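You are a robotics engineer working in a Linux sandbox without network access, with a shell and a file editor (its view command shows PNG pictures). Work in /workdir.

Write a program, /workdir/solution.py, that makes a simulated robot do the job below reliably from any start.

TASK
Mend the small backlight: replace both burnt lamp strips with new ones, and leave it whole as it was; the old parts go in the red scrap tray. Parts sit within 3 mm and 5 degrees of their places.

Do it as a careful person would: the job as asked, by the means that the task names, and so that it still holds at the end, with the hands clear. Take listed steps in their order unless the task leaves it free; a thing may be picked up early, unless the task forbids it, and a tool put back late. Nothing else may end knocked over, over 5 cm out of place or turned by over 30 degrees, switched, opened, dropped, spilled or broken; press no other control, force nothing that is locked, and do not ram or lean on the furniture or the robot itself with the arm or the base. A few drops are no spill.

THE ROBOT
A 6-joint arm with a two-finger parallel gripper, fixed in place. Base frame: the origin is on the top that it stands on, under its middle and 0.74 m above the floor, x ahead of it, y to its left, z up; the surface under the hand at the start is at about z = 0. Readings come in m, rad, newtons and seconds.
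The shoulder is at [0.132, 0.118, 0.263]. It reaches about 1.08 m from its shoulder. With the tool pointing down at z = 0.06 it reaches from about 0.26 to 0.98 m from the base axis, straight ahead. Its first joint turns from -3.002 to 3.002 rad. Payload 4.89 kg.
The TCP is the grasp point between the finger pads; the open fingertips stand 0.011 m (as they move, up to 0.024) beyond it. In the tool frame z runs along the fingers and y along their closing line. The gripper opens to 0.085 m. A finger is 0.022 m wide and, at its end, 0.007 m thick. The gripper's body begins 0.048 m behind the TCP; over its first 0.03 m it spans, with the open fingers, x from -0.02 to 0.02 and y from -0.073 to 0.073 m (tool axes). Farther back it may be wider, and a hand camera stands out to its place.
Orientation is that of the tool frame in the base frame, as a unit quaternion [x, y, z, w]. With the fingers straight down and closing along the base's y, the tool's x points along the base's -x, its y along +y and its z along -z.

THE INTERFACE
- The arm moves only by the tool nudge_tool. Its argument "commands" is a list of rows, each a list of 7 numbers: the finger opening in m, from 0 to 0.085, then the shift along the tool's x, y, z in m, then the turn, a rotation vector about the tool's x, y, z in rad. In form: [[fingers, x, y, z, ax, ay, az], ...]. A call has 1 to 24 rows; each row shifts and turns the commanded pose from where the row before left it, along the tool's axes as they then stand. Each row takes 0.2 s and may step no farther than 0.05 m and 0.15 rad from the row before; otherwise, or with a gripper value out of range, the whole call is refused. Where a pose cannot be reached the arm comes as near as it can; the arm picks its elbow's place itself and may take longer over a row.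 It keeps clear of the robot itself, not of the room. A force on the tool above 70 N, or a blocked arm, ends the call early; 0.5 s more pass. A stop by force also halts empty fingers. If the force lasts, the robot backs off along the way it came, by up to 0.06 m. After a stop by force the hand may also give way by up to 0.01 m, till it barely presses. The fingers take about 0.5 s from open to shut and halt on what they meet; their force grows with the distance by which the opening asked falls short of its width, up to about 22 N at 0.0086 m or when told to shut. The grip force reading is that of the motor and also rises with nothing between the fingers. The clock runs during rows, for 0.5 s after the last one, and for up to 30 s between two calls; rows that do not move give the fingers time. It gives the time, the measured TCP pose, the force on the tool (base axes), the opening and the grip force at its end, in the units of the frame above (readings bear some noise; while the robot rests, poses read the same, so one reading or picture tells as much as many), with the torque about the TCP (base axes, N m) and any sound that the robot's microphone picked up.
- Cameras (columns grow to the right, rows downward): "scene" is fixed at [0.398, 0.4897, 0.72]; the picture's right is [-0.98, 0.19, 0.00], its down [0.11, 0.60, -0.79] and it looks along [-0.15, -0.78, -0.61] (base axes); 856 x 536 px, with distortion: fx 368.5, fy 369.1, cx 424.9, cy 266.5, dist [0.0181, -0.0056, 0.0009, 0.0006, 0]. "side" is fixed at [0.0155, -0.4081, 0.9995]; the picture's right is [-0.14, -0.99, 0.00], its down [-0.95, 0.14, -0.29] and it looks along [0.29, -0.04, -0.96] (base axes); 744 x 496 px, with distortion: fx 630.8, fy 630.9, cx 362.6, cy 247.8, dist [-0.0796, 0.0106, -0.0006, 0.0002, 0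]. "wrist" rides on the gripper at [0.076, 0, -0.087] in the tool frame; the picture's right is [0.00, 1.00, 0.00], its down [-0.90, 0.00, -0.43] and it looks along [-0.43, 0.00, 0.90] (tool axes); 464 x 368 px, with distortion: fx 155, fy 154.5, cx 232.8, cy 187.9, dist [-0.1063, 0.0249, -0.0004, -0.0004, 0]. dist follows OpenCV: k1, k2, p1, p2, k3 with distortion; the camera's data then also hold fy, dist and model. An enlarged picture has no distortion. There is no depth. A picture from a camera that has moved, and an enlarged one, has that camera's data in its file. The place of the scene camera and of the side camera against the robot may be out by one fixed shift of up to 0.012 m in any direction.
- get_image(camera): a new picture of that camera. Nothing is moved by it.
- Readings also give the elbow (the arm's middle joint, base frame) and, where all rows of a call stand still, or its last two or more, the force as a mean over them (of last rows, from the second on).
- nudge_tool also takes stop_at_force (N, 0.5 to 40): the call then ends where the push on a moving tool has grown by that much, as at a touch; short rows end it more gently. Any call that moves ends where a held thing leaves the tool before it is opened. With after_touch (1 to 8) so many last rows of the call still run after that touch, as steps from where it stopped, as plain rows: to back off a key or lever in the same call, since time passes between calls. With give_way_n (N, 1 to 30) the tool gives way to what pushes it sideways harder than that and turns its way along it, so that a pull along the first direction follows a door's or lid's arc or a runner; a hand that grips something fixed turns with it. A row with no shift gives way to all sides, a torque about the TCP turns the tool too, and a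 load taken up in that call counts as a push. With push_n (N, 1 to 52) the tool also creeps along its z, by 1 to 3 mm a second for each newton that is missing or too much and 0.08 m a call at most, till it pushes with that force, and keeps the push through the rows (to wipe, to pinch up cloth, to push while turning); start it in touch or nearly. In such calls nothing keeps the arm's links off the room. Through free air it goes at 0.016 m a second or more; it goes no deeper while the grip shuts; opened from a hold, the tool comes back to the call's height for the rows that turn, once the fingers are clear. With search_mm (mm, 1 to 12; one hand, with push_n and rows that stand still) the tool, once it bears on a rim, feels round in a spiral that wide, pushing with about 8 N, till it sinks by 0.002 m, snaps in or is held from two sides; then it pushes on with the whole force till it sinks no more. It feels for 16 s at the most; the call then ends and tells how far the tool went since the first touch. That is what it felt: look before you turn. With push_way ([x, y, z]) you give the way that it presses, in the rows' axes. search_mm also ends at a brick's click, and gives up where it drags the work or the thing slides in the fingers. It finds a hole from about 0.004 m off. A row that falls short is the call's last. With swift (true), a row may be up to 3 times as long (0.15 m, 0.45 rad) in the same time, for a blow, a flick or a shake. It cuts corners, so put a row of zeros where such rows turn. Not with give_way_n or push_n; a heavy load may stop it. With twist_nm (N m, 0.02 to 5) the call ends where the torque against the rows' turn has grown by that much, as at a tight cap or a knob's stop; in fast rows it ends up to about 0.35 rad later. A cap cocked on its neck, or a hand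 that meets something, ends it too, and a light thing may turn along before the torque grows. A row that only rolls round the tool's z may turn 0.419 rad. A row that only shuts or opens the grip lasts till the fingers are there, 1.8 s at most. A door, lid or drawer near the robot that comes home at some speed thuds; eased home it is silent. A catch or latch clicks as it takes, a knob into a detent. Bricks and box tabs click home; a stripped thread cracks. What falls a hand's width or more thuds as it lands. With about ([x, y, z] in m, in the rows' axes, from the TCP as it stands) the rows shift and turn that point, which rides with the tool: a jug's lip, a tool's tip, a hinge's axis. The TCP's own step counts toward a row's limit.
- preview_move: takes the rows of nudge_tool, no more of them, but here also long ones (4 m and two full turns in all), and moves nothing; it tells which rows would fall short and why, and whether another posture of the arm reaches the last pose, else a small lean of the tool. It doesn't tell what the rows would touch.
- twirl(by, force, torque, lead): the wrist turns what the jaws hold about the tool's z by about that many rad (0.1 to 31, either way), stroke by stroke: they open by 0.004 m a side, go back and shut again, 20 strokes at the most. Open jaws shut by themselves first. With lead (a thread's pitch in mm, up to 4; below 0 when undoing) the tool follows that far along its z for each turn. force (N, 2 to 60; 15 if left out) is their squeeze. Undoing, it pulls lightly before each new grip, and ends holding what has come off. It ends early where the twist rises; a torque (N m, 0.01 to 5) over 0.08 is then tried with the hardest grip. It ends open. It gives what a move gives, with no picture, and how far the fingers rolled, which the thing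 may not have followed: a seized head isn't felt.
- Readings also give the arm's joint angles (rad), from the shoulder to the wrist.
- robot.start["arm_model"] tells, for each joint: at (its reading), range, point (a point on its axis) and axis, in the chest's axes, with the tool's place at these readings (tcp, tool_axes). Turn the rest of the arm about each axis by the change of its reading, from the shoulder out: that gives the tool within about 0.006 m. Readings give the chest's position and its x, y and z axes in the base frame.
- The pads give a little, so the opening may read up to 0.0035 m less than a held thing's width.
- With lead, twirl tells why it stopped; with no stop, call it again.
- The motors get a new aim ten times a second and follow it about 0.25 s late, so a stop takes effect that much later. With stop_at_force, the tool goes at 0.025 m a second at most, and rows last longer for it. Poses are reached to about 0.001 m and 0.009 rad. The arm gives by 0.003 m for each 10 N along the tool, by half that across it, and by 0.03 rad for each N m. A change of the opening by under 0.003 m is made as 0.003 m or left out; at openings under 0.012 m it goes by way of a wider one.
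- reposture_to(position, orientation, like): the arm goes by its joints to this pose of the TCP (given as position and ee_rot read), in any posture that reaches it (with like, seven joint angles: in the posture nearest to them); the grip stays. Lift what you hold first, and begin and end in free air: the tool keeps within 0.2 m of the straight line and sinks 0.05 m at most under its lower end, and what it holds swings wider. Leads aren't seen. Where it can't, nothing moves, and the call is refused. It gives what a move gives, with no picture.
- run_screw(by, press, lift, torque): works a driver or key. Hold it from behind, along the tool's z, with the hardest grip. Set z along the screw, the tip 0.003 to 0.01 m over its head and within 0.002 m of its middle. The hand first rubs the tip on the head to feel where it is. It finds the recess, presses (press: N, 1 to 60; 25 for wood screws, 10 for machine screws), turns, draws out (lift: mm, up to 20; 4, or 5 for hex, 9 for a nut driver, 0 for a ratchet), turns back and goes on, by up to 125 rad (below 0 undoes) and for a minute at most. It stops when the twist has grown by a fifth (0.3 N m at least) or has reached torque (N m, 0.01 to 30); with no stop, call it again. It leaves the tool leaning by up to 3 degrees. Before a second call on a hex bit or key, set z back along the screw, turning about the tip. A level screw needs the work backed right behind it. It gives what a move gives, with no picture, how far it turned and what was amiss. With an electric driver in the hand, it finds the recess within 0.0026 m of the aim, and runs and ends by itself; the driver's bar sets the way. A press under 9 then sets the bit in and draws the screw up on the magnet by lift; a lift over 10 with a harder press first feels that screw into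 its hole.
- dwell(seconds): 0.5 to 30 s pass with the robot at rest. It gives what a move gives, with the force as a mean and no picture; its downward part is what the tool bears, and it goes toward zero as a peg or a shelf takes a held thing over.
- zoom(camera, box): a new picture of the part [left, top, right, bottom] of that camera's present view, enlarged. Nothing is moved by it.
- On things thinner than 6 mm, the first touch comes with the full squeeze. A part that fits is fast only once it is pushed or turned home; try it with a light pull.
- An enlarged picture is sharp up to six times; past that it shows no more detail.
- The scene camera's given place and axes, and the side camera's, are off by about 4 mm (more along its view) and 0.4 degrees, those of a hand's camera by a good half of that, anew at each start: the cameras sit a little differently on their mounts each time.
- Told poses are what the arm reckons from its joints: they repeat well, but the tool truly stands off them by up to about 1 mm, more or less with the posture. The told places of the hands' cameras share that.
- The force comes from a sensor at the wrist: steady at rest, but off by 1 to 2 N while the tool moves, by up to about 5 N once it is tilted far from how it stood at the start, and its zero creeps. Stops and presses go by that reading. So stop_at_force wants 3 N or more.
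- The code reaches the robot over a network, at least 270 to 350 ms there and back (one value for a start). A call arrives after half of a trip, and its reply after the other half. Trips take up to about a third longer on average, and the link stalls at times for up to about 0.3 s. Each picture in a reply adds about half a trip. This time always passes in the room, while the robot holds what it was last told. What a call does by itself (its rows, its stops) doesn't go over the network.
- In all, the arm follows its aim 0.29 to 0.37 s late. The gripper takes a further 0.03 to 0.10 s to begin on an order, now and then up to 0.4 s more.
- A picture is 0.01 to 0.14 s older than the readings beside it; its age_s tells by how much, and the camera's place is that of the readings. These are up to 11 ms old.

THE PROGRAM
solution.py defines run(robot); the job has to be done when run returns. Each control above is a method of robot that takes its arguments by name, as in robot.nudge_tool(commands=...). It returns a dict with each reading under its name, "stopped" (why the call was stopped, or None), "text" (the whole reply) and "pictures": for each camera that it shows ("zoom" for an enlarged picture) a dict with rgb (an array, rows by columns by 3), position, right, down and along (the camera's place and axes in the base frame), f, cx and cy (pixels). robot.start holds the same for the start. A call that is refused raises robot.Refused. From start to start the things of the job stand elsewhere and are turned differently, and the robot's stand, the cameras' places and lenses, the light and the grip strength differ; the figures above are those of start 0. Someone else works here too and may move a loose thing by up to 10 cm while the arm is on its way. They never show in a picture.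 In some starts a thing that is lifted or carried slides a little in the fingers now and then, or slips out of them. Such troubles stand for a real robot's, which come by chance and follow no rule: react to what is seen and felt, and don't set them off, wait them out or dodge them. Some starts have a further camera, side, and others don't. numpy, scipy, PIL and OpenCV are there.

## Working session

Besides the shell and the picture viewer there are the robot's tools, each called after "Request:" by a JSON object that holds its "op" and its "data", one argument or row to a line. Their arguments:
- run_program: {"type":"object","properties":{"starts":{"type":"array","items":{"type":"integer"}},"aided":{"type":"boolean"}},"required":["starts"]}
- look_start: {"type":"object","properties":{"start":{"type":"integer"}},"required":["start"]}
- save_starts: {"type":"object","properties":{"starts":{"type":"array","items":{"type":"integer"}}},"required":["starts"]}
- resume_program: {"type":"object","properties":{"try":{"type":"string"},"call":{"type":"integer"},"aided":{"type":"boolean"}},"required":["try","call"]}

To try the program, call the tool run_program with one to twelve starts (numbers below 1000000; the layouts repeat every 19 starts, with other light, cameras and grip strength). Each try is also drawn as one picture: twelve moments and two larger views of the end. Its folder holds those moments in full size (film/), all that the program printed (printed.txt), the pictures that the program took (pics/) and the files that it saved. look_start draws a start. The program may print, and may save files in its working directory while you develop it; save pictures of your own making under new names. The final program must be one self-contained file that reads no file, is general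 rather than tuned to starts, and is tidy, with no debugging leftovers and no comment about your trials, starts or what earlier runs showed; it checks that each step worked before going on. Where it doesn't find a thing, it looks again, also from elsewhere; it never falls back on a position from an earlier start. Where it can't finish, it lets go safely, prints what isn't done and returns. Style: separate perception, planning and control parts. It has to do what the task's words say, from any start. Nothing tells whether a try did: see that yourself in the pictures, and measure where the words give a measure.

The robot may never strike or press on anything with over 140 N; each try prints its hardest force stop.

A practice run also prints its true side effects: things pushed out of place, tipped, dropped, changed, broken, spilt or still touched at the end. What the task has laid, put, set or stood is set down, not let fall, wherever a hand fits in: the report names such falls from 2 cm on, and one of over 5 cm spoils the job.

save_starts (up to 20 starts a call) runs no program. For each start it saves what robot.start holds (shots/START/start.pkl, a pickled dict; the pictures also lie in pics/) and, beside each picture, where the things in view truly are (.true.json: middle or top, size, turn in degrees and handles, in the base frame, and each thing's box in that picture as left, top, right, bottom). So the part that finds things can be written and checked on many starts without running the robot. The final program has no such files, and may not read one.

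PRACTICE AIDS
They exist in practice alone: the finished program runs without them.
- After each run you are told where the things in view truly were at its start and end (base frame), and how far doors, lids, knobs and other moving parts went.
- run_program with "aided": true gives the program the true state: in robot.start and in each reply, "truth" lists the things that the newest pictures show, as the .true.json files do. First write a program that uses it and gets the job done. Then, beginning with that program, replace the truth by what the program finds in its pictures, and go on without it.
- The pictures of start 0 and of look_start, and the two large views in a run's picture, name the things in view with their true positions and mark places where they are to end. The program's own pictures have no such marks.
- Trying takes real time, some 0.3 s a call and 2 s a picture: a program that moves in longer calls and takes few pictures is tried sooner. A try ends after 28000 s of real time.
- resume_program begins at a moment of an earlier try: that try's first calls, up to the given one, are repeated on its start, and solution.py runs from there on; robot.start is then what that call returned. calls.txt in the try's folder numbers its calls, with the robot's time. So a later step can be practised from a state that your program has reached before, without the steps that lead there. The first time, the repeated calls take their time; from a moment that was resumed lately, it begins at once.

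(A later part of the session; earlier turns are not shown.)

```bash
cd /workdir; cat src/b_parts.py
```

```text
# ======================================================================
# The parts
#
# The job board's frame has x along the row of strips towards the tray and y
# along the strips, away from the pegs. A strip's frame lies on top of its
# circuit board, with x towards its hole; a peg's lies at its shoulder.
# ======================================================================

PAD_TIP = 23.8 * MM
PAD_HALF_WIDTH = 11 * MM
FULLY_OPEN = 0.085
WRIST_LENGTH = 0.242
HOLE_X = 56
LENS_XS = (-79, -31, 31, 79)
SLOT_XS = (-150, -50, 50, 150)
PAN_FLOOR = 14
TRAY_FLOOR = 12
PIN_LENGTH = 8 * MM

STRIP_SEATS = [offset(x, 0, 23) @ spin(Z, -90 * DEG) for x in SLOT_XS]
PEG_SEATS = [seat @ offset(HOLE_X) for seat in STRIP_SEATS]
BLOCK_PLACE = offset(-300, -111)
BLOCK_HOLES = [offset(x, 0, 20) for x in (30, -30)]
TRAY_PLACE = offset(305)
SPARES_PLACE = offset(-330, 35, 15)


@functools.lru_cache(maxsize=None)
def hand_shape(opening_mm):
    """The hand in the tool's frame: two pads, their links, the body and the camera."""
    half, tip = opening_mm / 2, PAD_TIP / MM - 13.2 * (opening_mm / 85) ** 2.7
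    pads = [box((-11, 11), (s * half, s * (half + 7.5)), (tip - 38, tip), spacing=2.5) for s in (1, -1)]
    links = [box((-x, x), (s * inner, s * outer), (tip - top, tip - bottom), spacing=6) for s in (1, -1)
             for x, inner, outer, bottom, top in [(9, half + 7, half + 16, 11, 40), (17, half + 6, half + 30, 30, 60),
                                                  (22, 0.6 * half, 76, 52, 105)]]
    body = [box((-22, 22), (-45, 45), (-80, -46), spacing=8), box((-66, -30), (-24, 24), (-135, -72), spacing=8),
            lathed(0, [(48, -300), (48, -76)], spacing=12), box((58, 112), (-24, 24), (-125, -72), spacing=8)]
    return Shape(pads + links + body)


@dataclass(frozen=True, eq=False)
class Grip:
    """A way to hold a thing: the tool's pose in its frame, and what the pads cover."""
    tool: np.ndarray
    width: float
    cover: float
    firm: bool


def pinches(across, width, length, heights, firm=False, avoid=None):
    """Grips on two faces that lie width apart along the axis across; sizes in mm."""
    along = np.cross(across, Z)
    face = lattice(np.linspace(-length / 2, length / 2, 9), np.linspace(*heights, 9)).reshape(-1, 2) * MM
    face = face[:, :1] * along + face[:, 1:] * Z
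    sweep = box((-12, 12), (-width / 2 - 11, width / 2 + 11), (PAD_TIP / MM - 38, PAD_TIP / MM + 0.9))
    grips = []
    for angle, way in itertools.product(np.arange(-180, 180, 15) * DEG, (1, -1)):
        facing = turn(across * angle) @ frame_from(np.zeros(3), way * along, -Z)[:3, :3]
        for depth, side in itertools.product((0, 1.5, 3, 4.4, 6), (0, -3, 3, -6, 6)):
            tool = pose(face.mean(axis=0) + facing @ [side * MM, 0, depth * MM - PAD_TIP], facing)
            local = carry(inverse(tool), face)
            cover = np.mean((np.abs(local[:, 0]) < PAD_HALF_WIDTH) & (local[:, 2] < PAD_TIP))
            if cover > 0.3 and (avoid is None or sweep.clearance(carry(inverse(tool), avoid)).min() > 0):
                grips.append(Grip(tool, width * MM, cover - 0.02 * abs(side), firm and abs(angle) < 46 * DEG))
    return grips


def strip_grips():
    """By the connector's sides, by its ends, or by the blade under it."""
    board = lattice([0], np.linspace(-9, 9, 19), [-1.6, 0]).reshape(-1, 3) * MM
    return (pinches(Y, 18, 22, (0, 12), firm=True) + pinches(X, 22, 18, (0, 12), avoid=board)
            + pinches(X, 3.2, 9.6, (-8, -2), avoid=board))


def strip_shape(burnt):
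    solids = [box((-93, 93), (-9, 9), (-1.6, 0), "yellow" if burnt else "white"),
              box((-11, 11), (-9, 9), (0, 12), "dark" if burnt else "white", bevel=0.6),
              box((-1.6, 1.6), (-4.8, 4.8), (-8, -1.6), "yellow", bevel=0.5, spacing=2),
              lathed(HOLE_X, [(2.8, -1.65), (2.8, 0.05)], "dark")]
    for x in LENS_XS:
        solids += [lathed(x, [(7.5, 0), (7.5, 2.6), (5.2, 5.2)], None if burnt else "white"),
                   lathed(x, [(8.3, 0), (8.3, 0.2)], "dark", oval=1.6) if burnt
                   else lathed(x, [(1.6, 5.2), (1.6, 5.4)], "yellow", sides=8)]
    return Shape(solids)


def pan_shape():
    solids = [box((-210, 210), (-120, 120), (8, PAN_FLOOR)), box((-180, 180), (-9, 9), (14.5, 15), "green", spacing=6)]
    for s in (1, -1):
        solids += [box((s * 207, s * 215), (-125, 125), (8, 26)), box((-215, 215), (s * 117, s * 125), (8, 26))]
    for x in SLOT_XS:
        solids += [box((x - 11, x + 11), (-11, 11), (PAN_FLOOR, 21.4), "black", spacing=2),
                   lathed(0, [(2.7, 21.4), (2.7, 21.5)], "dark").placed(offset(x, -HOLE_X))]
        for s in (1, -1):
            solids += [box((x - 7, x + 7), (s * 11, s * 91), (PAN_FLOOR, 21.4)),
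                       box((x + s * 10, x + s * 14), (76, 88), (PAN_FLOOR, 27))]
    return Shape(solids)


def tray_shape():
    walls = [box((s * 52, s * 57.5), (-122.5, 122.5), (8, 33), "red") for s in (1, -1)]
    walls += [box((-57.5, 57.5), (s * 117, s * 122.5), (8, 33), "red") for s in (1, -1)]
    return Shape([box((-57.5, 57.5), (-122.5, 122.5), (8, TRAY_FLOOR), "red")] + walls)


@dataclass(frozen=True, eq=False)
class Kind:
    """A sort of thing: its shape, the colour that gives it away and the ways to hold it."""
    name: str
    shape: Shape
    cue: str = None
    grips: list = field(default_factory=list)


NEW_STRIP = Kind("new strip", strip_shape(burnt=False), "white", strip_grips())
BURNT_STRIP = Kind("burnt strip", strip_shape(burnt=True), "yellow", NEW_STRIP.grips)
PEG = Kind("peg", Shape([lathed(0, [(6.45, 0), (6.45, 12.5)], "blue", sides=16),
                         lathed(0, [(4, 12.5), (1.1, 22)], "blue"),
                         lathed(0, [(1.4, -8), (2.3, -7), (2.3, 0)], "blue")]),
           "blue", pinches(Y, 13, 1, (0, 12.5), firm=True))
PAN = Kind("backlight", pan_shape())
TRAY = Kind("scrap tray", tray_shape())
BLOCK = Kind("peg block", Shape([box((-55, 55), (-15, 15), (8, 20), "yellow")]
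                                + [lathed(0, [(3, 0), (3, 0.1)], "black").placed(hole) for hole in BLOCK_HOLES]))

JOB_BOARD = box((-360, 370), (-135, 135), (0, 8))
RAILS = [box((x - 6, x + 6), ys, (8, 18)) for x in (-270, -330) for ys in ((-65, 22), (27.5, 115))]
LEAFLET_AND_WALLS = [Solid(np.array([[x, y, z] for x in (-300, 340) for y, z in
                                     ((150, 0), (300, 280), (450, 280), (450, 0))]) * MM),
                     box((-900, 700), (375, 450), (0, 900)), box((600, 700), (-700, 450), (0, 900))]

# Rough looks from above, as bodies with red, green and blue, lowest first.
TRAY_LOOKS = [(box((-66, 66), (-131, 131), (0, 8)), (58, 58, 62)), (TRAY.shape.solids[0], (140, 30, 28))]
PAN_LOOKS = ([(box((-220, 220), (-130, 130), (0, 8)), (48, 47, 48)), (box((-207, 207), (-117, 117), (0, 8)), (120, 122, 118)),
              (PAN.shape.solids[1], (30, 85, 55))]
             + [(NEW_STRIP.shape.solids[0].placed(seat), (170, 155, 125)) for seat in STRIP_SEATS]
             + [(PEG.shape.solids[0].placed(seat), (25, 70, 140)) for seat in PEG_SEATS])
BLOCK_LOOKS = [(box((-60, 65), (-22, 30), (0, 8)), (58, 58, 62)), (BLOCK.shape.solids[0], (185, 140, 90))]
BOARD_LOOKS = ([(JOB_BOARD, (58, 58, 62))] + PAN_LOOKS + [(rail, (150, 130, 100)) for rail in RAILS]
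               + [(solid.placed(TRAY_PLACE), rgb) for solid, rgb in TRAY_LOOKS[1:]]
               + [(solid.placed(BLOCK_PLACE), rgb) for solid, rgb in BLOCK_LOOKS[1:]])
```

```bash
cd /workdir; cat src/c_see.py; cat dev/kin.py
```

```text
# ======================================================================
# Perception
# ======================================================================

COLOURS = {
    "white": lambda r, g, b: np.minimum(np.minimum(r, g), b),
    "dark": lambda r, g, b: -g,
    "black": lambda r, g, b: -(r + g) / 2,
    "yellow": lambda r, g, b: g - b,
    "blue": lambda r, g, b: b - (3 * r + g) / 4,
    "red": lambda r, g, b: r - (g + b) / 2,
    "green": lambda r, g, b: g - (3 * r + b) / 4,
}


def levels(rgb):
    """Red, green and blue on a scale that the light's strength only shifts."""
    return np.moveaxis(np.log(np.asarray(rgb, np.float32) + 30), -1, 0)


class View:
    """One picture and the camera that took it; a hand's camera also knows what blocks its sight."""

    def __init__(self, picture):
        self.levels = levels(cv2.GaussianBlur(np.asarray(picture["rgb"], np.float32), (0, 0), 0.7))
        axes = np.column_stack([picture["right"], picture["down"], picture["along"]])
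        self.frame = pose(picture["position"], Rotation.from_matrix(axes).as_matrix())
        self.focal = np.array([picture["f"], picture.get("fy", picture["f"])])
        self.centre = np.array([picture["cx"], picture["cy"]])
        self.lens = np.asarray(picture.get("dist", np.zeros(5)))
        self.size = np.array(self.levels.shape[:0:-1])
        self.tool, self.blinds, self.maps = None, None, {}

    def project(self, points):
        """Pixels of points in the base frame; far outside for those out of sight."""
        local = carry(inverse(self.frame), points)
        flat = local[..., :2] / np.maximum(local[..., 2:], 1e-3)
        square = np.minimum((flat ** 2).sum(axis=-1, keepdims=True), 4.0)
        return flat * (1 + self.lens[0] * square + self.lens[1] * square ** 2) * self.focal + self.centre

    def at_height(self, point, height):
        """Where the line of sight through a point meets another height."""
        eye = self.frame[:3, 3]
        return eye + (point - eye) * (height - eye[2]) / (point[2] - eye[2])

    def sees(self, points, border=3):
        """Which points lie in the picture and are not hidden by the hand."""
        pixels = self.project(points)
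        seen = np.all((pixels > border) & (pixels < self.size - 1 - border), axis=-1)
        if self.blinds:
            to_tool = inverse(self.tool)
            depths = self.blinds.crossings(carry(to_tool, self.frame[:3, 3]), carry(to_tool, points[seen]))
            seen[seen] = depths.min(axis=0) > 1
        return seen

    def sample(self, colour, points):
        """How strongly the picture has a colour at points of the base frame."""
        if colour not in self.maps:
            self.maps[colour] = COLOURS[colour](*self.levels)
        pixels = self.project(points)
        return ndimage.map_coordinates(self.maps[colour], [pixels[..., 1], pixels[..., 0]], order=1, mode="nearest")


class Overhead:
    """A view redrawn as seen from straight above a square on a level plane."""

    def __init__(self, view, centre, reach, step):
        self.view, self.centre, self.step = view, centre, step
        self.count = int(reach / step)
        steps = np.arange(-self.count, self.count + 1) * step
        self.points = centre + lattice(steps, steps, [0])[:, :, 0]
        self.seen = view.sees(self.points)

    def layer(self, colour):
        return self.view.sample(colour, self.points)

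    def turned(self, image, angle):
        """The image with its first axis along the given heading."""
        matrix = cv2.getRotationMatrix2D((self.count, self.count), -angle / DEG, 1)
        return cv2.warpAffine(image.astype(np.float32), matrix, image.shape[:2])

    def frame_at(self, cell, angle):
        """The pose of a cell in an image that was turned by the angle."""
        return pose(self.centre) @ spin(Z, angle) @ pose(np.r_[np.asarray(cell) - self.count, 0] * self.step)


def match_looks(looks, view, centre, reach, angles, step):
    """Score and pose of the best match for a fixture's rough looks within reach of a point."""
    colours, weights = ("dark", "red", "yellow"), np.float32([1, 1.5, 1.5])
    low, high = looks[0][0].corners.min(axis=0), looks[0][0].corners.max(axis=0)
    spots = lattice(*[np.arange(low[i], high[i], step) for i in (0, 1)], [0])[:, :, 0]
    rgb = np.zeros(spots.shape)
    for solid, shade in looks:
        rgb[solid.top(spots) > 0] = shade
    pattern = cv2.GaussianBlur(np.dstack([COLOURS[c](*levels(rgb)) for c in colours]) * weights, (0, 0), 0.9)
    above = Overhead(view, np.r_[centre[:2], 18 * MM], reach + np.linalg.norm(high - low) / 2, step)
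    if not above.seen.any():
        return 0.0, None
    image = np.dstack([above.layer(c) for c in colours]) * weights
    image = cv2.GaussianBlur((image - image[above.seen].mean(axis=0)) * above.seen[..., None], (0, 0), 0.7)
    image += np.random.default_rng(0).normal(0, 0.03, image.shape)
    best = (0.0, None)
    for angle in angles:
        scores = cv2.matchTemplate(above.turned(image, angle), pattern, cv2.TM_CCOEFF_NORMED)
        cell = np.unravel_index(scores.argmax(), scores.shape)
        if best[0] < scores[cell] < 1:
            best = (scores[cell], above.frame_at(cell, angle) @ pose([-low[0], -low[1], -18 * MM]))
    return best


@dataclass
class Edges:
    """Where a picture shows a shape's outline, against where it was expected."""
    points: np.ndarray
    normals: np.ndarray
    lengths: np.ndarray
    owner: np.ndarray
    offsets: np.ndarray
    strength: np.ndarray
    pixel: np.ndarray

    def weights(self, reach):
        noise = np.hypot(0.5 * self.pixel, 0.1 * MM)
        return (np.clip(self.strength / 0.08 - 0.4, 0, 1) * self.lengths / (4 * MM) / noise ** 2
                / (1 + (self.offsets / np.maximum(0.3 * reach, noise)) ** 2) ** 2)

    def matched(self):
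        return (self.strength > 0.04) & (np.abs(self.offsets) < np.maximum(self.pixel, 0.5 * MM))


def find_edges(shape, frame, view, reach):
    """Search across the expected outline for the step in colour that belongs to it."""
    eye = carry(inverse(frame), view.frame[:3, 3])
    points, normals, lengths, owner = shape.outline(eye, lambda local: view.sees(carry(frame, local)))
    pixel = carry(inverse(view.frame) @ frame, points)[:, 2] / view.focal[0]
    stride = np.maximum(0.6 * pixel, reach / 12)
    steps = np.arange(-14, 15)
    lines = carry(frame, points[:, None] + (stride[:, None] * steps)[..., None] * normals[:, None])
    values = np.zeros(lines.shape[:2])
    for colour in set(shape.colours[owner]):
        chosen = shape.colours[owner] == colour
        values[chosen] = view.sample(colour, lines[chosen])
    drop = (values[:, :-4] + values[:, 1:-3] - values[:, 3:-1] - values[:, 4:]) / 2
    spread = np.maximum(0.6 * reach, 1.5 * pixel) / stride
    peak = np.zeros(drop.shape, bool)
    peak[:, 1:-1] = (drop[:, 1:-1] >= drop[:, :-2]) & (drop[:, 1:-1] > drop[:, 2:])
    merit = np.where(peak, np.sqrt(np.maximum(drop, 0)), 0) * np.exp(-0.5 * (steps[2:-2] / spread[:, None]) ** 2)
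    rows, best = np.arange(len(points)), np.clip(merit.argmax(axis=1), 1, drop.shape[1] - 2)
    before, top, after = (drop[rows, best + i] for i in (-1, 0, 1))
    fraction = np.clip(0.5 * (after - before) / np.maximum(2 * top - before - after, 1e-6), -0.5, 0.5)
    return Edges(points, normals, lengths, owner, (steps[2:-2][best] + fraction) * stride,
                 np.where(merit[rows, best] > 0.005, top, 0), pixel)


def levers(points, normals):
    """How a small shift and turn of a frame moves its points along their normals."""
    return np.hstack([normals, np.cross(points, normals)])


def fit_shape(shape, guess, views, doubt, reaches=(4, 3, 2, 1.5, 1, 0.7, 0.7)):
    """The pose near a guess at which a shape's outline meets the pictures' edges.

    doubt gives how far the guess may be out, as three shifts and three turns in
    its own axes; reaches are the search widths of the rounds, in mm.
    """
    frame, prior = guess, np.diag(1 / np.square(doubt))
    for reach in np.array(reaches) * MM:
        normal, right = prior.copy(), -prior @ departure(guess, frame)
        for view in views:
            edges = find_edges(shape, frame, view, reach)
            rows = levers(edges.points, edges.normals)
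            weighted = rows.T * edges.weights(reach) * EDGE_TRUST
            normal += weighted @ rows
            right += weighted @ edges.offsets
        frame = nudged(frame, np.linalg.solve(normal, right))
    return frame


EDGE_TRUST = 0.15


def likeness(shape, frame, views):
    """From 0 to 1: how much of the outline the pictures bear out, small marks counting for more."""
    found = [find_edges(shape, frame, view, 0.7 * MM) for view in views]
    colours = np.concatenate([shape.colours[edges.owner] for edges in found])
    lengths = np.concatenate([edges.lengths for edges in found])
    matched = np.concatenate([edges.matched() for edges in found])
    score, weight = 0.0, np.sqrt(0.5 * MM)
    for colour in set(colours):
        length = lengths[colours == colour].sum()
        score += lengths[(colours == colour) & matched].sum() / np.sqrt(length)
        weight += np.sqrt(length)
    return score / weight


def best_fit(shape, guesses, views, doubt, reaches=(7, 5, 3, 2)):
    """Likeness and pose of the guess that fits best."""
    rough = [fit_shape(shape, guess, views, doubt, reaches) for guess in guesses]
    rough.sort(key=lambda frame: -likeness(shape, frame, views))
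    fine = [fit_shape(shape, frame, views, doubt, (2, 1.5, 1, 0.7, 0.7)) for frame in rough[:5]]
    return max(((likeness(shape, frame, views), frame) for frame in fine), key=lambda pair: pair[0])


def calibrate(shape, guess, views, mount):
    """The backlight's pose and the hand camera's true mount, from views of the one by the other."""
    frame, slip = guess, np.zeros(6)
    prior = np.diag(1 / np.square([0.05, 0.05, 0.5 * MM, 0.003, 0.003, 0.1] + [3 * MM] * 3 + [0.005] * 3))
    for reach in np.array([7, 5, 4, 3, 2, 1.5, 1, 0.7, 0.7]) * MM:
        normal, right = prior.copy(), -prior @ np.r_[departure(guess, frame), slip]
        for view in views:
            view.frame = nudged(view.tool, slip) @ mount
            edges, in_tool = find_edges(shape, frame, view, reach), inverse(view.tool) @ frame
            rows = np.hstack([levers(edges.points, edges.normals),
                              -levers(carry(in_tool, edges.points), edges.normals @ in_tool[:3, :3].T)])
            weighted = rows.T * edges.weights(reach) * EDGE_TRUST / 5
            normal += weighted @ rows
            right += weighted @ edges.offsets
        change = np.linalg.solve(normal, right)
        frame, slip = nudged(frame, change[:6]), slip + change[6:]
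    return frame, nudged(np.eye(4), slip) @ mount

class Kinematics:
    """The arm's joints, for foreseeing its posture along a way."""

    def __init__(self, start):
        model = start["arm_model"]
        chest = pose(start["chest position"], np.array(start["chest axes"]).T)
        self.used = [i for i, axis in enumerate(model["axis"]) if any(axis)]
        self.rest = np.array(model["at"])[self.used]
        self.limits = np.array(model["range"])[self.used]
        self.points = carry(chest, np.array(model["point"])[self.used])
        self.axes = unit(np.array(model["axis"])[self.used] @ chest[:3, :3].T)
        tool = Rotation.from_matrix(np.array(model["tool_axes"]).T).as_matrix()
        self.tool = chest @ pose(model["tcp"], tool)
        self.pivot = self.points[0] * [1, 1, 0]

    def forward(self, joints):
        """Tool pose, and a point and the direction of each joint's axis."""
        frame, points, axes = np.eye(4), [], []
        for point, axis, angle in zip(self.points, self.axes, joints - self.rest):
            points.append(carry(frame, point))
            axes.append(frame[:3, :3] @ axis)
            rotation = turn(axis * angle)
            frame = frame @ pose(point - rotation @ point, rotation)
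        return frame @ self.tool, np.array(points), np.array(axes)

    def solve(self, goal, joints):
        """Joints near the given ones that put the tool at the goal, or None."""
        for _ in range(30):
            tool, points, axes = self.forward(joints)
            error = np.r_[goal[:3, 3] - tool[:3, 3], cv2.Rodrigues(goal[:3, :3] @ tool[:3, :3].T)[0].ravel()]
            if np.abs(error).max() < 3e-4:
                return joints
            jacobian = np.vstack([np.cross(axes, tool[:3, 3] - points).T, axes.T])
            step = np.linalg.solve(jacobian.T @ jacobian + 1e-5 * np.eye(len(joints)), jacobian.T @ error)
            joints = joints + step * min(1.0, 0.4 / np.abs(step).max())
        return None

    def trace(self, way, joints):
        """The joints at each pose of a way, or None if one of them runs out."""
        out = []
        for goal in way:
            joints = self.solve(goal, joints)
            if joints is None or np.any(joints < self.limits[:, 0] + 0.04) or np.any(joints > self.limits[:, 1] - 0.04):
                return None
            out.append(joints)
        return out


def straight(start, goal, step=0.03, turn_step=0.12):
    """Poses along a straight line, the start left out."""
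    distance, angle = gap(start, goal)
    count = max(1, int(np.ceil(distance / step)), int(np.ceil(angle / turn_step)))
    change = rotvec(start[:3, :3].T @ goal[:3, :3])
    return [pose(start[:3, 3] + t * (goal[:3, 3] - start[:3, 3]), start[:3, :3] @ turn(t * change))
            for t in np.arange(1, count + 1) / count]


def sweep(start, goal, pivot, extra_turn=0.0, step=0.035, turn_step=0.13):
    """Poses on an arc round the arm's base; the hand may roll the long way round."""
    lean = swing(start[:3, 2], goal[:3, 2])
    rest = (turn(lean) @ start[:3, :3]).T @ goal[:3, :3]
    roll = np.arctan2(rest[1, 0], rest[0, 0]) + extra_turn
    ends = np.array([start[:3, 3], goal[:3, 3]]) - pivot
    radius, bearing = np.hypot(ends[:, 0], ends[:, 1]), np.arctan2(ends[:, 1], ends[:, 0])
    round_by = wrapped(bearing[1] - bearing[0])
    length = np.linalg.norm([radius.max() * round_by, radius[1] - radius[0], ends[1, 2] - ends[0, 2]])
    count = max(1, int(np.ceil(length / step)), int(np.ceil(np.hypot(roll, np.linalg.norm(lean)) / turn_step)))
    return [pose(pivot + heading(bearing[0] + t * round_by) * np.interp(t, [0, 1], radius)
                 + Z * np.interp(t, [0, 1], ends[:, 2]),
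                 turn(t * lean) @ start[:3, :3] @ turn(t * roll * Z))
            for t in np.arange(1, count + 1) / count]
```

```bash
cd /workdir; cat dev/lib1.py; cat dev/e7.py | head -120; cat tmp/t_board.py; cat tmp/ls.py; cat tmp/mont.py; cat tmp/lg.sh
```

```text
import pickle
np.set_printoptions(precision=4,suppress=True,linewidth=200)
KNOWN={'stopped','text','clock','position','ee_rot','contact_force','ft_torque','width','gripper_force','joint angles','elbow','chest position','chest axes','truth','pictures',"joints allow a turn about the tool's z of"}
def down(p,d): return frame_from(p,[d[0],d[1],0],-Z)
class A:
    def __init__(s,robot):
        s.r=robot; s.k=Kinematics(robot.start); s.take(robot.start); s.aim=s.T; s.g=0.085; s.out=open('log.txt','w',buffering=1); s.cams=robot.start['pictures']
    def take(s,r):
        s.T=pose(r['position'],Rotation.from_quat(r['ee_rot']).as_matrix()); s.q=np.array(r['joint angles'])[s.k.used]; s.w=r['width']; s.last=r
    def rows(s,way):
        out=[];c=s.aim
        for T in way:
            d=inverse(c)@T; out.append([s.g,*map(float,d[:3,3]),*map(float,rotvec(d))]); c=T
        return out
    def follow(s,way,tag='',**kw):
        for i in range(0,len(way),24):
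            r=s.r.nudge_tool(commands=s.rows(way[i:i+24]),**kw); s.take(r); s.aim=way[i:i+24][-1]
            ex={k:v for k,v in r.items() if k not in KNOWN}
            if r['stopped'] or any('reach' in k for k in ex): break
        print(f"{tag:8s} t={r['clock']} p={s.T[:3,3]} err={(s.T-s.aim)[:3,3]*1e3} F={r['contact_force']} w={s.w} gf={r['gripper_force']} stop={r['stopped']}",ex,file=s.out)
        if r['stopped']: s.aim=s.T
        if any('reach' in k for k in ex): raise Trouble('short')
        return r
    def go(s,T,g=None,tag=''):
        if g is not None: s.g=g
        for e in (0,2*np.pi,-2*np.pi):
            way=sweep(s.aim,T,s.k.pivot,e)
            if s.k.trace(way,s.q) is not None: return s.follow(way+[T],tag)
        raise Trouble('no way')
    def line(s,d,g=None,step=0.02,hold=2,tag='',**kw):
        if g is not None: s.g=g
        T=shifted(s.aim,d); return s.follow(straight(s.aim,T,step)+[T]*hold,tag,**kw)
    def pic(s,name,cam='wrist',box=None):
        r=s.r.get_image(camera=cam) if box is None else s.r.zoom(camera=cam,box=[int(b) for b in box])
        p=r['pictures'][cam if box is None else 'zoom']
        cv2.imwrite(name+'.png',p['rgb'][:,:,::-1])
        pickle.dump(dict(pic=p,mp=s.T[:3,3],mR=s.T[:3,:3],truth=r.get('truth'),w=s.w,q=s.q),open(name+'.pkl','wb'))
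    def zoom_at(s,name,P,half,cam='wrist'):
        if cam=='wrist':
            C=carry(s.T,[0.076,0,-0.087]); M=np.array([[0,1,0],[-0.9025,0,-0.4308],[-0.4308,0,0.9025]])@s.T[:3,:3].T; c=s.cams['wrist']
        else:
            c=s.cams[cam]; C=c['position']; M=np.array([c['right'],c['down'],c['along']])
        f,cx,cy,k=c['f'],c['cx'],c['cy'],c['dist']; H,W=c['rgb'].shape[:2]
        Xc=M@(np.array(P)-C); x=Xc[:2]/Xc[2]; r2=x@x; x=x*(1+k[0]*r2+k[1]*r2*r2); u=x*f+[cx,cy]; h=half*f/Xc[2]
        b=np.clip([u[0]-h,u[1]-h*0.7,u[0]+h,u[1]+h*0.7],0,[W,H,W,H])
        if b[2]-b[0]>10 and b[3]-b[1]>10: s.pic(name,cam,b)
#RUN
def run(robot):
    import time
    t0=time.time()
    a=A(robot)
    D=(-1,0)
    mode={0.3813:'x',0.0744:'y',-0.0119:'lean'}[round(robot.start['position'][0],4)]
    def line(T,step=0.02,hold=1,tag='',sync=True,**kw):
        if sync: a.aim=a.T
        return a.follow(straight(a.aim,T,step)+[T]*hold,tag,**kw)
    def truth(tag):
        r=robot.get_image(camera='wrist')
        print(tag,round(time.time()-t0),[(t['name'][:5],t.get('centre'),t['yaw'],t.get('tilt')) for t in r['truth'] if abs(t.get('centre',[0,0])[1]+0.37)<0.03],file=a.out)
    a.go(down([0.27,-0.40,0.25],D),g=0.026)
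    P=down([0.236,-0.37,0.048],D)
    if mode=='lean':
        R=turn(28*DEG*Y)@P[:3,:3]; P=pose(np.array([0.236+0.003,-0.37,0.0245])-R@[-0.011 if (R@X)[2]>0 else 0.011,0,0.0238],R)
    a.go(shifted(P,0.03*Z)); line(shifted(P,0.015*Z)); line(P); a.line([0,0,0],g=0,tag='shut',hold=0); G=a.T
    if mode=='x':
        for i in range(7): a.line([0,0,0.0015],tag='pull',hold=2)
        for i in range(14):
            r=a.line([0,0,-0.0015],tag='push',hold=2)
            if r['contact_force'][2]>24: break
        truth('in'); line(G,sync=False,tag='relax')
    for d in {'x':[(0.0007,0),(-0.0012,0)],'y':[(0,0),(0,0.0007),(0,-0.0012)],'lean':[(0,0),(0.0007,0),(0,0.0007)]}[mode]:
        a.line([0,0,0.022],step=0.004,tag='pull'); print('OFFSET',d,file=a.out)
        line(shifted(G,[*d,0.012]),tag='above'); truth('above'); a.aim=a.T
        line(shifted(G,[*d,0.009]),tag='near',hold=0)
        r=line(shifted(G,[*d,-0.007]),step=0.0015,tag='push',sync=False,hold=2,stop_at_force=25); truth('in')
        a.line([0,0,a.T[2,3]-a.aim[2,3]],tag='relax',hold=0); a.line([0,0,0],g=0.026,tag='open',hold=0); truth('open')
        line(shifted(P,0.004*Z)); line(P); a.line([0,0,0],g=0,tag='shut',hold=0); G=a.T
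    a.line([0,0,0],g=0.026,tag='open',hold=0); a.line([0,0,0.05])
import pickle,time,json,sys
t=time.time()
exec(''.join(open(f'/workdir/src/{n}.py').read() for n in ['a_geometry','b_parts','c_see']))
print('import',time.time()-t,len(NEW_STRIP.grips),len(PEG.grips),len(hand_shape(26).skin))
np.set_printoptions(precision=3,suppress=True,linewidth=200)
for i in range(38):
    s=pickle.load(open(f'shots/{i}/start.pkl','rb'))
    tr=[t for c in s['pictures'] for t in json.load(open(f'shots/{i}/pics/000_{c}.true.json'))['things'] if t['name']=='scrap tray'][0]
    B=pose([*tr['top'][:2],0])@spin(Z,tr['yaw']*DEG)@offset(-305)
    out=[];t=time.time()
    for c in s['pictures']:
        v=View(s['pictures'][c]); sc,F=match_looks(BOARD_LOOKS,v,np.array([0.25,0,0]),0.7,np.arange(0,360,4)*DEG,0.008)
        d,a=gap(B,F); out.append(f'{c} {sc:.2f} {d*1e3:4.0f} {a/DEG:3.0f}')
    T=pose(s['position'],Rotation.from_quat(s['ee_rot']).as_matrix()); m=inverse(T)@View(s['pictures']['wrist']).frame
    print(i,' | '.join(out),f'{time.time()-t:.1f}s',m[:3,3]*1e3,m[:3,2])
import pickle,numpy as np,json,os,sys
for i in map(int,sys.argv[1:]):
    s=pickle.load(open(f'shots/{i}/start.pkl','rb'))
    seen={}
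    for c in s['pictures']:
        for t in json.load(open(f'shots/{i}/pics/000_{c}.true.json'))['things']:
            seen[(t['name'],tuple(t.get('centre',t.get('top'))))]=t
    b=[k[1] for k in seen if k[0]=='burnt lamp strip']
    tr=[(k[1],seen[k]['yaw']) for k in seen if k[0]=='scrap tray']
    print(i,i%19,''.join(c[:2] for c in s['pictures']),s['position'],tr,[(k[1],seen[k]['yaw'],seen[k]['tilt']) for k in seen if k[0]=='white lamp strip' and k[1][2]!=0.025])
import cv2,numpy as np,sys
# mont.py cols width files...
cols=int(sys.argv[1]); W=int(sys.argv[2]); ims=[]
for f in sys.argv[3:]:
    im=cv2.imread(f if f.endswith('.png') else f+'.png'); h=int(im.shape[0]*W/im.shape[1])
    im=cv2.resize(im,(W,h),interpolation=cv2.INTER_AREA if W<im.shape[1] else cv2.INTER_CUBIC); cv2.putText(im,f.split('/')[-1][:28],(4,16),0,0.5,(0,255,255),1); ims.append(im)
rows=[]
for i in range(0,len(ims),cols):
    r=ims[i:i+cols]; H=max(x.shape[0] for x in r)
    r=[np.pad(x,((0,H-x.shape[0]),(0,0),(0,0))) for x in r]+[np.zeros((H,W,3),np.uint8)]*(cols-len(r))
    rows.append(np.hstack(r))
cv2.imwrite('/workdir/tmp/m.png',np.vstack(rows))
sed "s/{'mean force': /m/; s/stop=None//; s/the force on the tool changed by as much as was asked; the commanded pose now lies on the row's line, as far along as the tool got/FORCE/g; s/gf=[0-9.]* //; s/  */ /g; s/ {}//" $1 | cut -c1-${2:-200}
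```

```bash
cd /workdir; cat tmp/meas.py | head -60; python3 tmp/ls.py 0 1 6 11; ls runs/005_start1 runs/005_start6 runs/007_start18 runs/004_start18; cat shots/0/pics/000_scene.true.json | head -c 2500
```

```text
import sys,pickle,glob,time
exec(''.join(open(f'/workdir/dev/{n}.py').read() for n in ['p0_base','solid','see']))
from scipy.optimize import least_squares
np.set_printoptions(precision=2,suppress=True,linewidth=200)
TOLD=pose([0.076,0,-0.0872],Rotation.from_matrix(np.array([[0,1,0],[-0.9027,0,-0.4303],[-0.4303,0,0.9027]]).T).as_matrix())
def hand(w):
    h=w/MM/2; tip=24-13*(w/0.085)**2.5
    return [box((-12,12),(s*(h-.5),s*(h+9)),(-20,tip+1)) for s in(1,-1)]+[box((-19,19),(s*(h+4),s*75),(-60,tip-10)) for s in(1,-1)]+[box((-30,30),(-75,75),(-120,-40))]
def load(f,m=np.zeros(6)):
    d=pickle.load(open(f if f.endswith('pkl') else f+'.pkl','rb')); v=View(d['pic'])
    v.tool=pose(d['mp'],v.frame[:3,:3]@TOLD[:3,:3].T); v.frame=nudged(v.tool,m)@TOLD; v.blinds=hand(d['w']); v.name=f; return v
def strip(p):
    L,W,T,cl,cw,ch,bl,bw,bd,d1,d2,lr,lt,lh,dr,hx,hr=p
    s=[box((-L,L),(-W,W),(-T,0),'white'),box((-cl,cl),(-cw,cw),(0,ch),'white',bevel=0.6),box((-bl,bl),(-bw,bw),(-bd,-T),'yellow',bevel=0.5,spacing=2*MM)]
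    for x in(-d2,-d1,d1,d2): s+=[lathed(x,[(lr,0),(lr,lh*.5),(lt,lh)],'white',12),lathed(x,[(dr,lh),(dr,lh+.2)],'yellow',8)]
    return Shape(s+[lathed(hx,[(hr,-T-.05),(hr,.05)],'dark',12)])
P0=np.array([93,9,1.6,12,9,12,1.8,5,8,31,79,7,5.5,5,1.6,56,2.9])
def draw(shape,frame,v,reach=1e-3,scale=1,im=None):
    if im is None: im=cv2.resize(v.rgb[:,:,::-1].copy(),None,fx=scale,fy=scale,interpolation=cv2.INTER_CUBIC)
    e=find_edges(shape,frame,v,reach); ok=e.matched()
    for p,o in zip(v.project(carry(frame,e.points)),ok):
        cv2.circle(im,tuple(((p+.5)*scale*16-8).astype(int)),14,(0,255,0) if o else (0,0,255),-1,cv2.LINE_AA,4)
    return im
if __name__=='__main__':
    m8=np.zeros(6); 
    sets=[([f for f in sorted(glob.glob('runs/008_start18/[A-F]_*.pkl'))],frame_from([0.292,-0.47,0.0235],-X,Z),0),
          (sorted(glob.glob('runs/005_start6/[op]?.pkl')),pose([0.395,-0.277,0.017])@spin(Z,(-107-90)*DEG)@spin(X,-90*DEG)@pose([0,0,-0.002]),1),
          (sorted(glob.glob('runs/005_start1/[op][012].pkl')),pose([0.292,-0.125,0.012])@spin(Z,(194)*DEG)@spin(X,180*DEG),2)]
    S=strip(P0); poses=[s[1] for s in sets]; mounts=[np.zeros(6) for s in sets]; P=P0.copy()
    V=[[load(f) for f in s[0]] for s in sets]
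    poses[1]=max([poses[1],poses[1]@spin(X,np.pi)],key=lambda T:sum(find_edges(S,fit_shape(S,T,[v],[.01]*3+[.2]*3),v,.001).matched().mean() for v in V[1]))
    for k in range(3):
        for reach in np.array([5,4,3,3,2,2,1.5,1,1,.7,.7,.7])*MM:
            pr=np.r_[np.ones(6)*1e2,1/np.array([.002]*3+[.004]*3)**2]; N=np.diag(pr); b=-pr*np.r_[np.zeros(6),mounts[k]]
            for v in V[k]:
                v.frame=nudged(v.tool,mounts[k])@TOLD; e=find_edges(S,poses[k],v,reach); t=inverse(v.tool)@poses[k]
                J=np.hstack([levers(e.points,e.normals),-levers(carry(t,e.points),e.normals@t[:3,:3].T)]); Wt=J.T*e.weights(reach)*0.05; N+=Wt@J; b+=Wt@e.offsets
            x=np.linalg.solve(N,b); poses[k]=nudged(poses[k],x[:6]); mounts[k]=mounts[k]+x[6:]
        print(k,poses[k][:3,3]*1e3,rotvec(poses[k])/DEG,mounts[k]*1e3,[round(find_edges(S,poses[k],v,.0007).matched().mean(),2) for v in V[k]])
    pickle.dump((poses,mounts),open('tmp/meas.pkl','wb'))
    ims=[]
    for k,i in [(0,0),(0,4),(0,13),(1,4),(1,6),(1,7),(2,0),(2,5)]:
        v=V[k][i]; T=fit_shape(S,poses[k],[v],[.001]*3+[.005]*3); ims.append(draw(S,T,v))
    cv2.imwrite('tmp/m.png',np.vstack([np.hstack(ims[:4]),np.hstack(ims[4:])]))
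0 0 scwrsi [0.6138, -0.1812, 0.333] [((0.292, -0.825, 0.012), -90.0)] [((0.401, -0.163, 0.018), 55.0, 0), ((0.317, -0.25, 0.022), -90.0, 0)]
1 1 scwrsi [-0.0279, -0.56, 0.315] [((0.192, -0.825, 0.012), -90.0)] [((0.292, -0.125, 0.01), 104.0, 180), ((0.217, -0.25, 0.022), -90.0, 0)]
6 6 scwrsi [0.3356, -0.4579, 0.2982] [((0.292, -0.825, 0.012), -90.0)] [((0.338, -0.144, 0.015), 142.0, 9), ((0.395, -0.277, 0.017), -107.0, 90)]
11 11 scwrsi [0.3366, -0.3298, 0.2511] [((0.292, -0.825, 0.012), -90.0)] [((0.331, -0.22, 0.022), 100.0, 139), ((0.317, -0.25, 0.022), -90.0, 0)]
runs/004_start18:
calls.txt
film
film.png
pics
printed.txt
s3.pkl
s3.png
s4.pkl
s4.png
s5.pkl
s5.png
solution.py
w0.pkl
w0.png
w1.pkl
w1.png
w2.pkl
w2.png
w3.pkl
w3.png
z1.pkl
z1.png
z2.pkl
z2.png
z3.pkl
z3.png
z4.pkl
z4.png
z5.pkl
z5.png
z6.pkl
z6.png
z7.pkl
z7.png

runs/005_start1:
calls.txt
film
film.png
o0.pkl
o0.png
o1.pkl
o1.png
o2.pkl
o2.png
o3.pkl
o3.png
p0.pkl
p0.png
p1.pkl
p1.png
p2.pkl
p2.png
p3.pkl
p3.png
pics
printed.txt
s.pkl
s.png
solution.py

runs/005_start6:
calls.txt
film
film.png
o0.pkl
o0.png
o1.pkl
o1.png
o2.pkl
o2.png
o3.pkl
o3.png
p0.pkl
p0.png
p1.pkl
p1.png
p2.pkl
p2.png
p3.pkl
p3.png
pics
printed.txt
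s.pkl
s.png
solution.py

runs/007_start18:
A_0.pkl
A_0.png
A_1.pkl
A_1.png
A_2.pkl
A_2.png
A_3.pkl
A_3.png
B_0.pkl
B_0.png
B_1.pkl
B_1.png
B_2.pkl
B_2.png
B_3.pkl
B_3.png
C_0.pkl
C_0.png
C_1.pkl
C_1.png
C_2.pkl
C_2.png
C_3.pkl
C_3.png
D_0.pkl
D_0.png
D_1.pkl
D_1.png
D_2.pkl
D_2.png
D_3.pkl
D_3.png
calls.txt
film
film.png
full.pkl
full.png
log.txt
pics
printed.txt
raw.pkl
raw.png
solution.py
{"time_s": 0.0, "things": [{"name": "white lamp strip", "centre": [0.401, -0.163, 0.018], "size": [0.018, 0.186, 0.02], "yaw": 55.0, "tilt": 0, "foot_top_z": [0.008, 0.029], "box": [344, 315, 411, 344]}, {"name": "spacer peg", "centre": [0.236, -0.37, 0.03], "size": [0.013, 0.013, 0.03], "yaw": -90.0, "tilt": 0, "foot_top_z": [0.014, 0.045], "box": [423, 264, 427, 271]}, {"name": "white lamp strip", "centre": [0.292, -0.47, 0.025], "size": [0.018, 0.186, 0.02], "yaw": -90.0, "tilt": 0, "foot_top_z": [0.015, 0.035], "box": [373, 248, 431, 258]}, {"name": "spacer peg", "centre": [0.236, -0.47, 0.03], "size": [0.013, 0.013, 0.03], "yaw": -90.0, "tilt": 0, "foot_top_z": [0.014, 0.045], "box": [418, 246, 422, 252]}, {"name": "white lamp strip", "centre": [0.317, -0.25, 0.022], "size": [0.018, 0.186, 0.02], "yaw": -90.0, "tilt": 0, "foot_top_z": [0.012, 0.032], "box": [370, 295, 438, 307]}, {"name": "spacer peg", "centre": [0.236, -0.57, 0.03], "size": [0.013, 0.013, 0.03], "yaw": -90.0, "tilt": 0, "foot_top_z": [0.014, 0.045]}, {"name": "white lamp strip", "centre": [0.292, -0.67, 0.025], "size": [0.018, 0.186, 0.02], "yaw": -90.0, "tilt": 0, "foot_top_z": [0.015, 0.035], "box": [369, 217, 420, 226]}, {"name": "spacer peg", "centre": [0.236, -0.67, 0.03], "size": [0.013, 0.013, 0.03], "yaw": -90.0, "tilt": 0, "foot_top_z": [0.014, 0.045]}, {"name": "burnt lamp strip", "centre": [0.292, -0.37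, 0.025], "size": [0.018, 0.186, 0.02], "yaw": -90.0, "tilt": 0, "foot_top_z": [0.015, 0.035], "box": [375, 267, 438, 278]}, {"name": "burnt lamp strip", "centre": [0.292, -0.57, 0.025], "size": [0.018, 0.186, 0.02], "yaw": -90.0, "tilt": 0, "foot_top_z": [0.015, 0.035], "box": [371, 231, 426, 241]}, {"name": "scrap tray", "top": [0.292, -0.825, 0.012], "size": [0.109, 0.239], "yaw": -90.0}]}
```

View /workdir/start0/pics/000_scene.png

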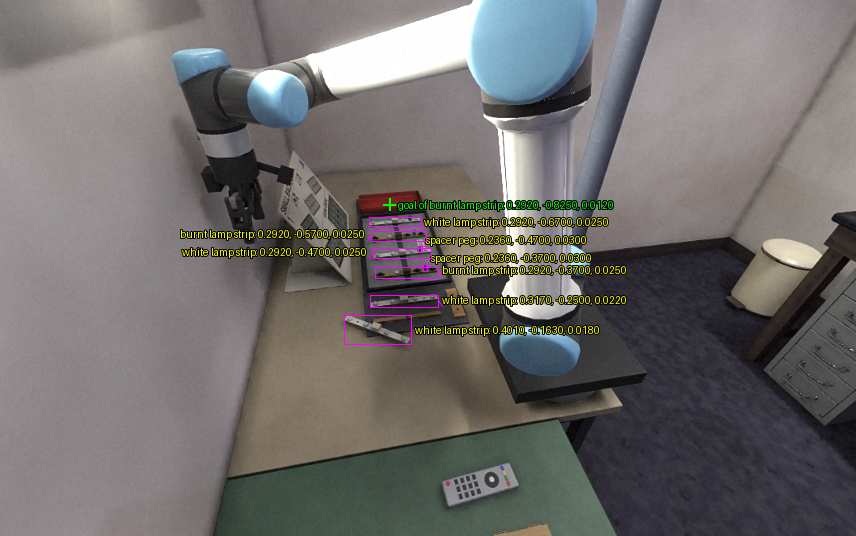

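```bash
cd /workdir; python3 tmp/mont.py 4 464 runs/004_start18/w0 runs/004_start18/w1 runs/004_start18/z1 runs/004_start18/z2 runs/005_start1/o0 runs/005_start1/p0 runs/005_start6/o0 runs/005_start6/p0 runs/007_start18/full runs/007_start18/A_0 runs/007_start18/B_1 runs/007_start18/C_2; ls runs/008_start18 runs/009_start18 runs/010_start18 | grep png | tr '\n' ' '; python3 tmp/ls.py $(seq 0 18)
```

```text
A_0.png A_1.png A_2.png B_0.png B_1.png B_2.png C_0.png C_1.png C_2.png D_0.png D_1.png D_2.png E_0.png E_1.png E_2.png F_0.png F_1.png F_2.png G_0.png G_1.png G_2.png H_0.png H_1.png H_2.png I_0.png I_1.png J_0.png K_0.png L_0.png L_1.png L_2.png L_3.png L_4.png M_0.png M_1.png M_2.png M_3.png M_4.png f0.02.png f0.03.png f0.05.png f0.085.png f0.png film.png held_0.png held_1.png peg0.png pegs.png stand.png end.png film.png ins0.png ins1.png park0.png park1.png peg0.png film.png hand0.png hand0s.png hand1.png hand1s.png lean0.png lean1.png lean2.png lean3.png 0 0 scwrsi [0.6138, -0.1812, 0.333] [((0.292, -0.825, 0.012), -90.0)] [((0.401, -0.163, 0.018), 55.0, 0), ((0.317, -0.25, 0.022), -90.0, 0)]
1 1 scwrsi [-0.0279, -0.56, 0.315] [((0.192, -0.825, 0.012), -90.0)] [((0.292, -0.125, 0.01), 104.0, 180), ((0.217, -0.25, 0.022), -90.0, 0)]
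2 2 scwrsi [0.0744, -0.5296, 0.2532] [((0.292, -0.825, 0.012), -90.0)] [((0.317, -0.19, 0.022), -90.0, 0), ((0.317, -0.25, 0.022), -90.0, 0)]
3 3 scwrsi [0.5818, 0.1901, 0.246] [((0.719, -0.306, 0.012), -45.0)] [((0.288, 0.161, 0.022), -45.0, 0), ((0.33, 0.118, 0.022), -45.0, 0)]
4 4 scwrsi [0.525, -0.1639, 0.2789] [((0.175, -0.292, 0.012), 180.0)] [((0.856, -0.319, 0.015), 130.0, 9), ((0.75, -0.317, 0.022), 180.0, 0)]
5 5 scwrsi [0.0652, -0.6082, 0.2843] [((0.292, -0.775, 0.012), -90.0)] [((0.344, -0.108, 0.018), 92.0, 0), ((0.317, -0.2, 0.022), -90.0, 0)]
6 6 scwrsi [0.3356, -0.4579, 0.2982] [((0.292, -0.825, 0.012), -90.0)] [((0.338, -0.144, 0.015), 142.0, 9), ((0.395, -0.277, 0.017), -107.0, 90)]
7 7 scwrsi [0.2163, -0.4152, 0.3033] [((0.292, -0.775, 0.012), -90.0)] [((0.317, -0.14, 0.022), -90.0, 0), ((0.317, -0.2, 0.022), -90.0, 0)]
8 8 scwrsi [0.2141, -0.3994, 0.3214] [((0.175, -0.292, 0.012), 180.0)] [((0.863, -0.315, 0.01), -163.0, 4), ((0.75, -0.317, 0.022), 180.0, 0)]
9 9 scwrsi [0.1337, -0.5498, 0.3139] [((0.292, -0.825, 0.012), -90.0)] [((0.364, -0.144, 0.017), 135.0, 18), ((0.317, -0.25, 0.022), -90.0, 0)]
10 10 scwrsi [0.5015, -0.123, 0.2454] [((0.292, -0.825, 0.012), -90.0)] [((0.3, -0.153, 0.018), -102.0, 0), ((0.361, -0.22, 0.018), 81.0, 5)]
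11 11 scwrsi [0.3366, -0.3298, 0.2511] [((0.292, -0.825, 0.012), -90.0)] [((0.331, -0.22, 0.022), 100.0, 139), ((0.317, -0.25, 0.022), -90.0, 0)]
12 12 scwrsi [0.4191, -0.3541, 0.2603] [((0.292, -0.775, 0.012), -90.0)] [((0.33, -0.091, 0.013), 114.0, 25), ((0.317, -0.2, 0.022), -90.0, 0)]
13 13 scwrsi [0.3481, -0.4836, 0.326] [((0.292, -0.825, 0.012), -90.0)] [((0.343, -0.142, 0.014), 50.0, 10), ((0.317, -0.25, 0.022), -90.0, 0)]
14 14 scwrsi [0.4759, 0.0435, 0.3533] [((0.175, -0.292, 0.012), -180.0)] [((0.856, -0.289, 0.015), -137.0, 9), ((0.75, -0.317, 0.022), 180.0, 0)]
15 15 scwrsi [0.539, -0.1693, 0.2582] [((0.292, -0.825, 0.012), -90.0)] [((0.398, -0.16, 0.018), 122.0, 9), ((0.317, -0.25, 0.022), -90.0, 0)]
16 16 scwrsi [-0.0119, -0.4847, 0.3202] [((0.292, -0.825, 0.012), -90.0)] [((0.317, -0.19, 0.022), -90.0, 0), ((0.317, -0.25, 0.022), -90.0, 0)]
17 17 scwrsi [-0.0432, -0.5586, 0.3546] [((0.292, -0.825, 0.012), -90.0)] [((0.299, -0.153, 0.018), 111.0, 9), ((0.31, -0.221, 0.018), 92.0, 0)]
18 18 scwrsi [0.3813, -0.3003, 0.3509] [((0.292, -0.825, 0.012), -90.0)] [((0.317, -0.19, 0.022), -90.0, 0), ((0.317, -0.25, 0.022), -90.0, 0)]
```

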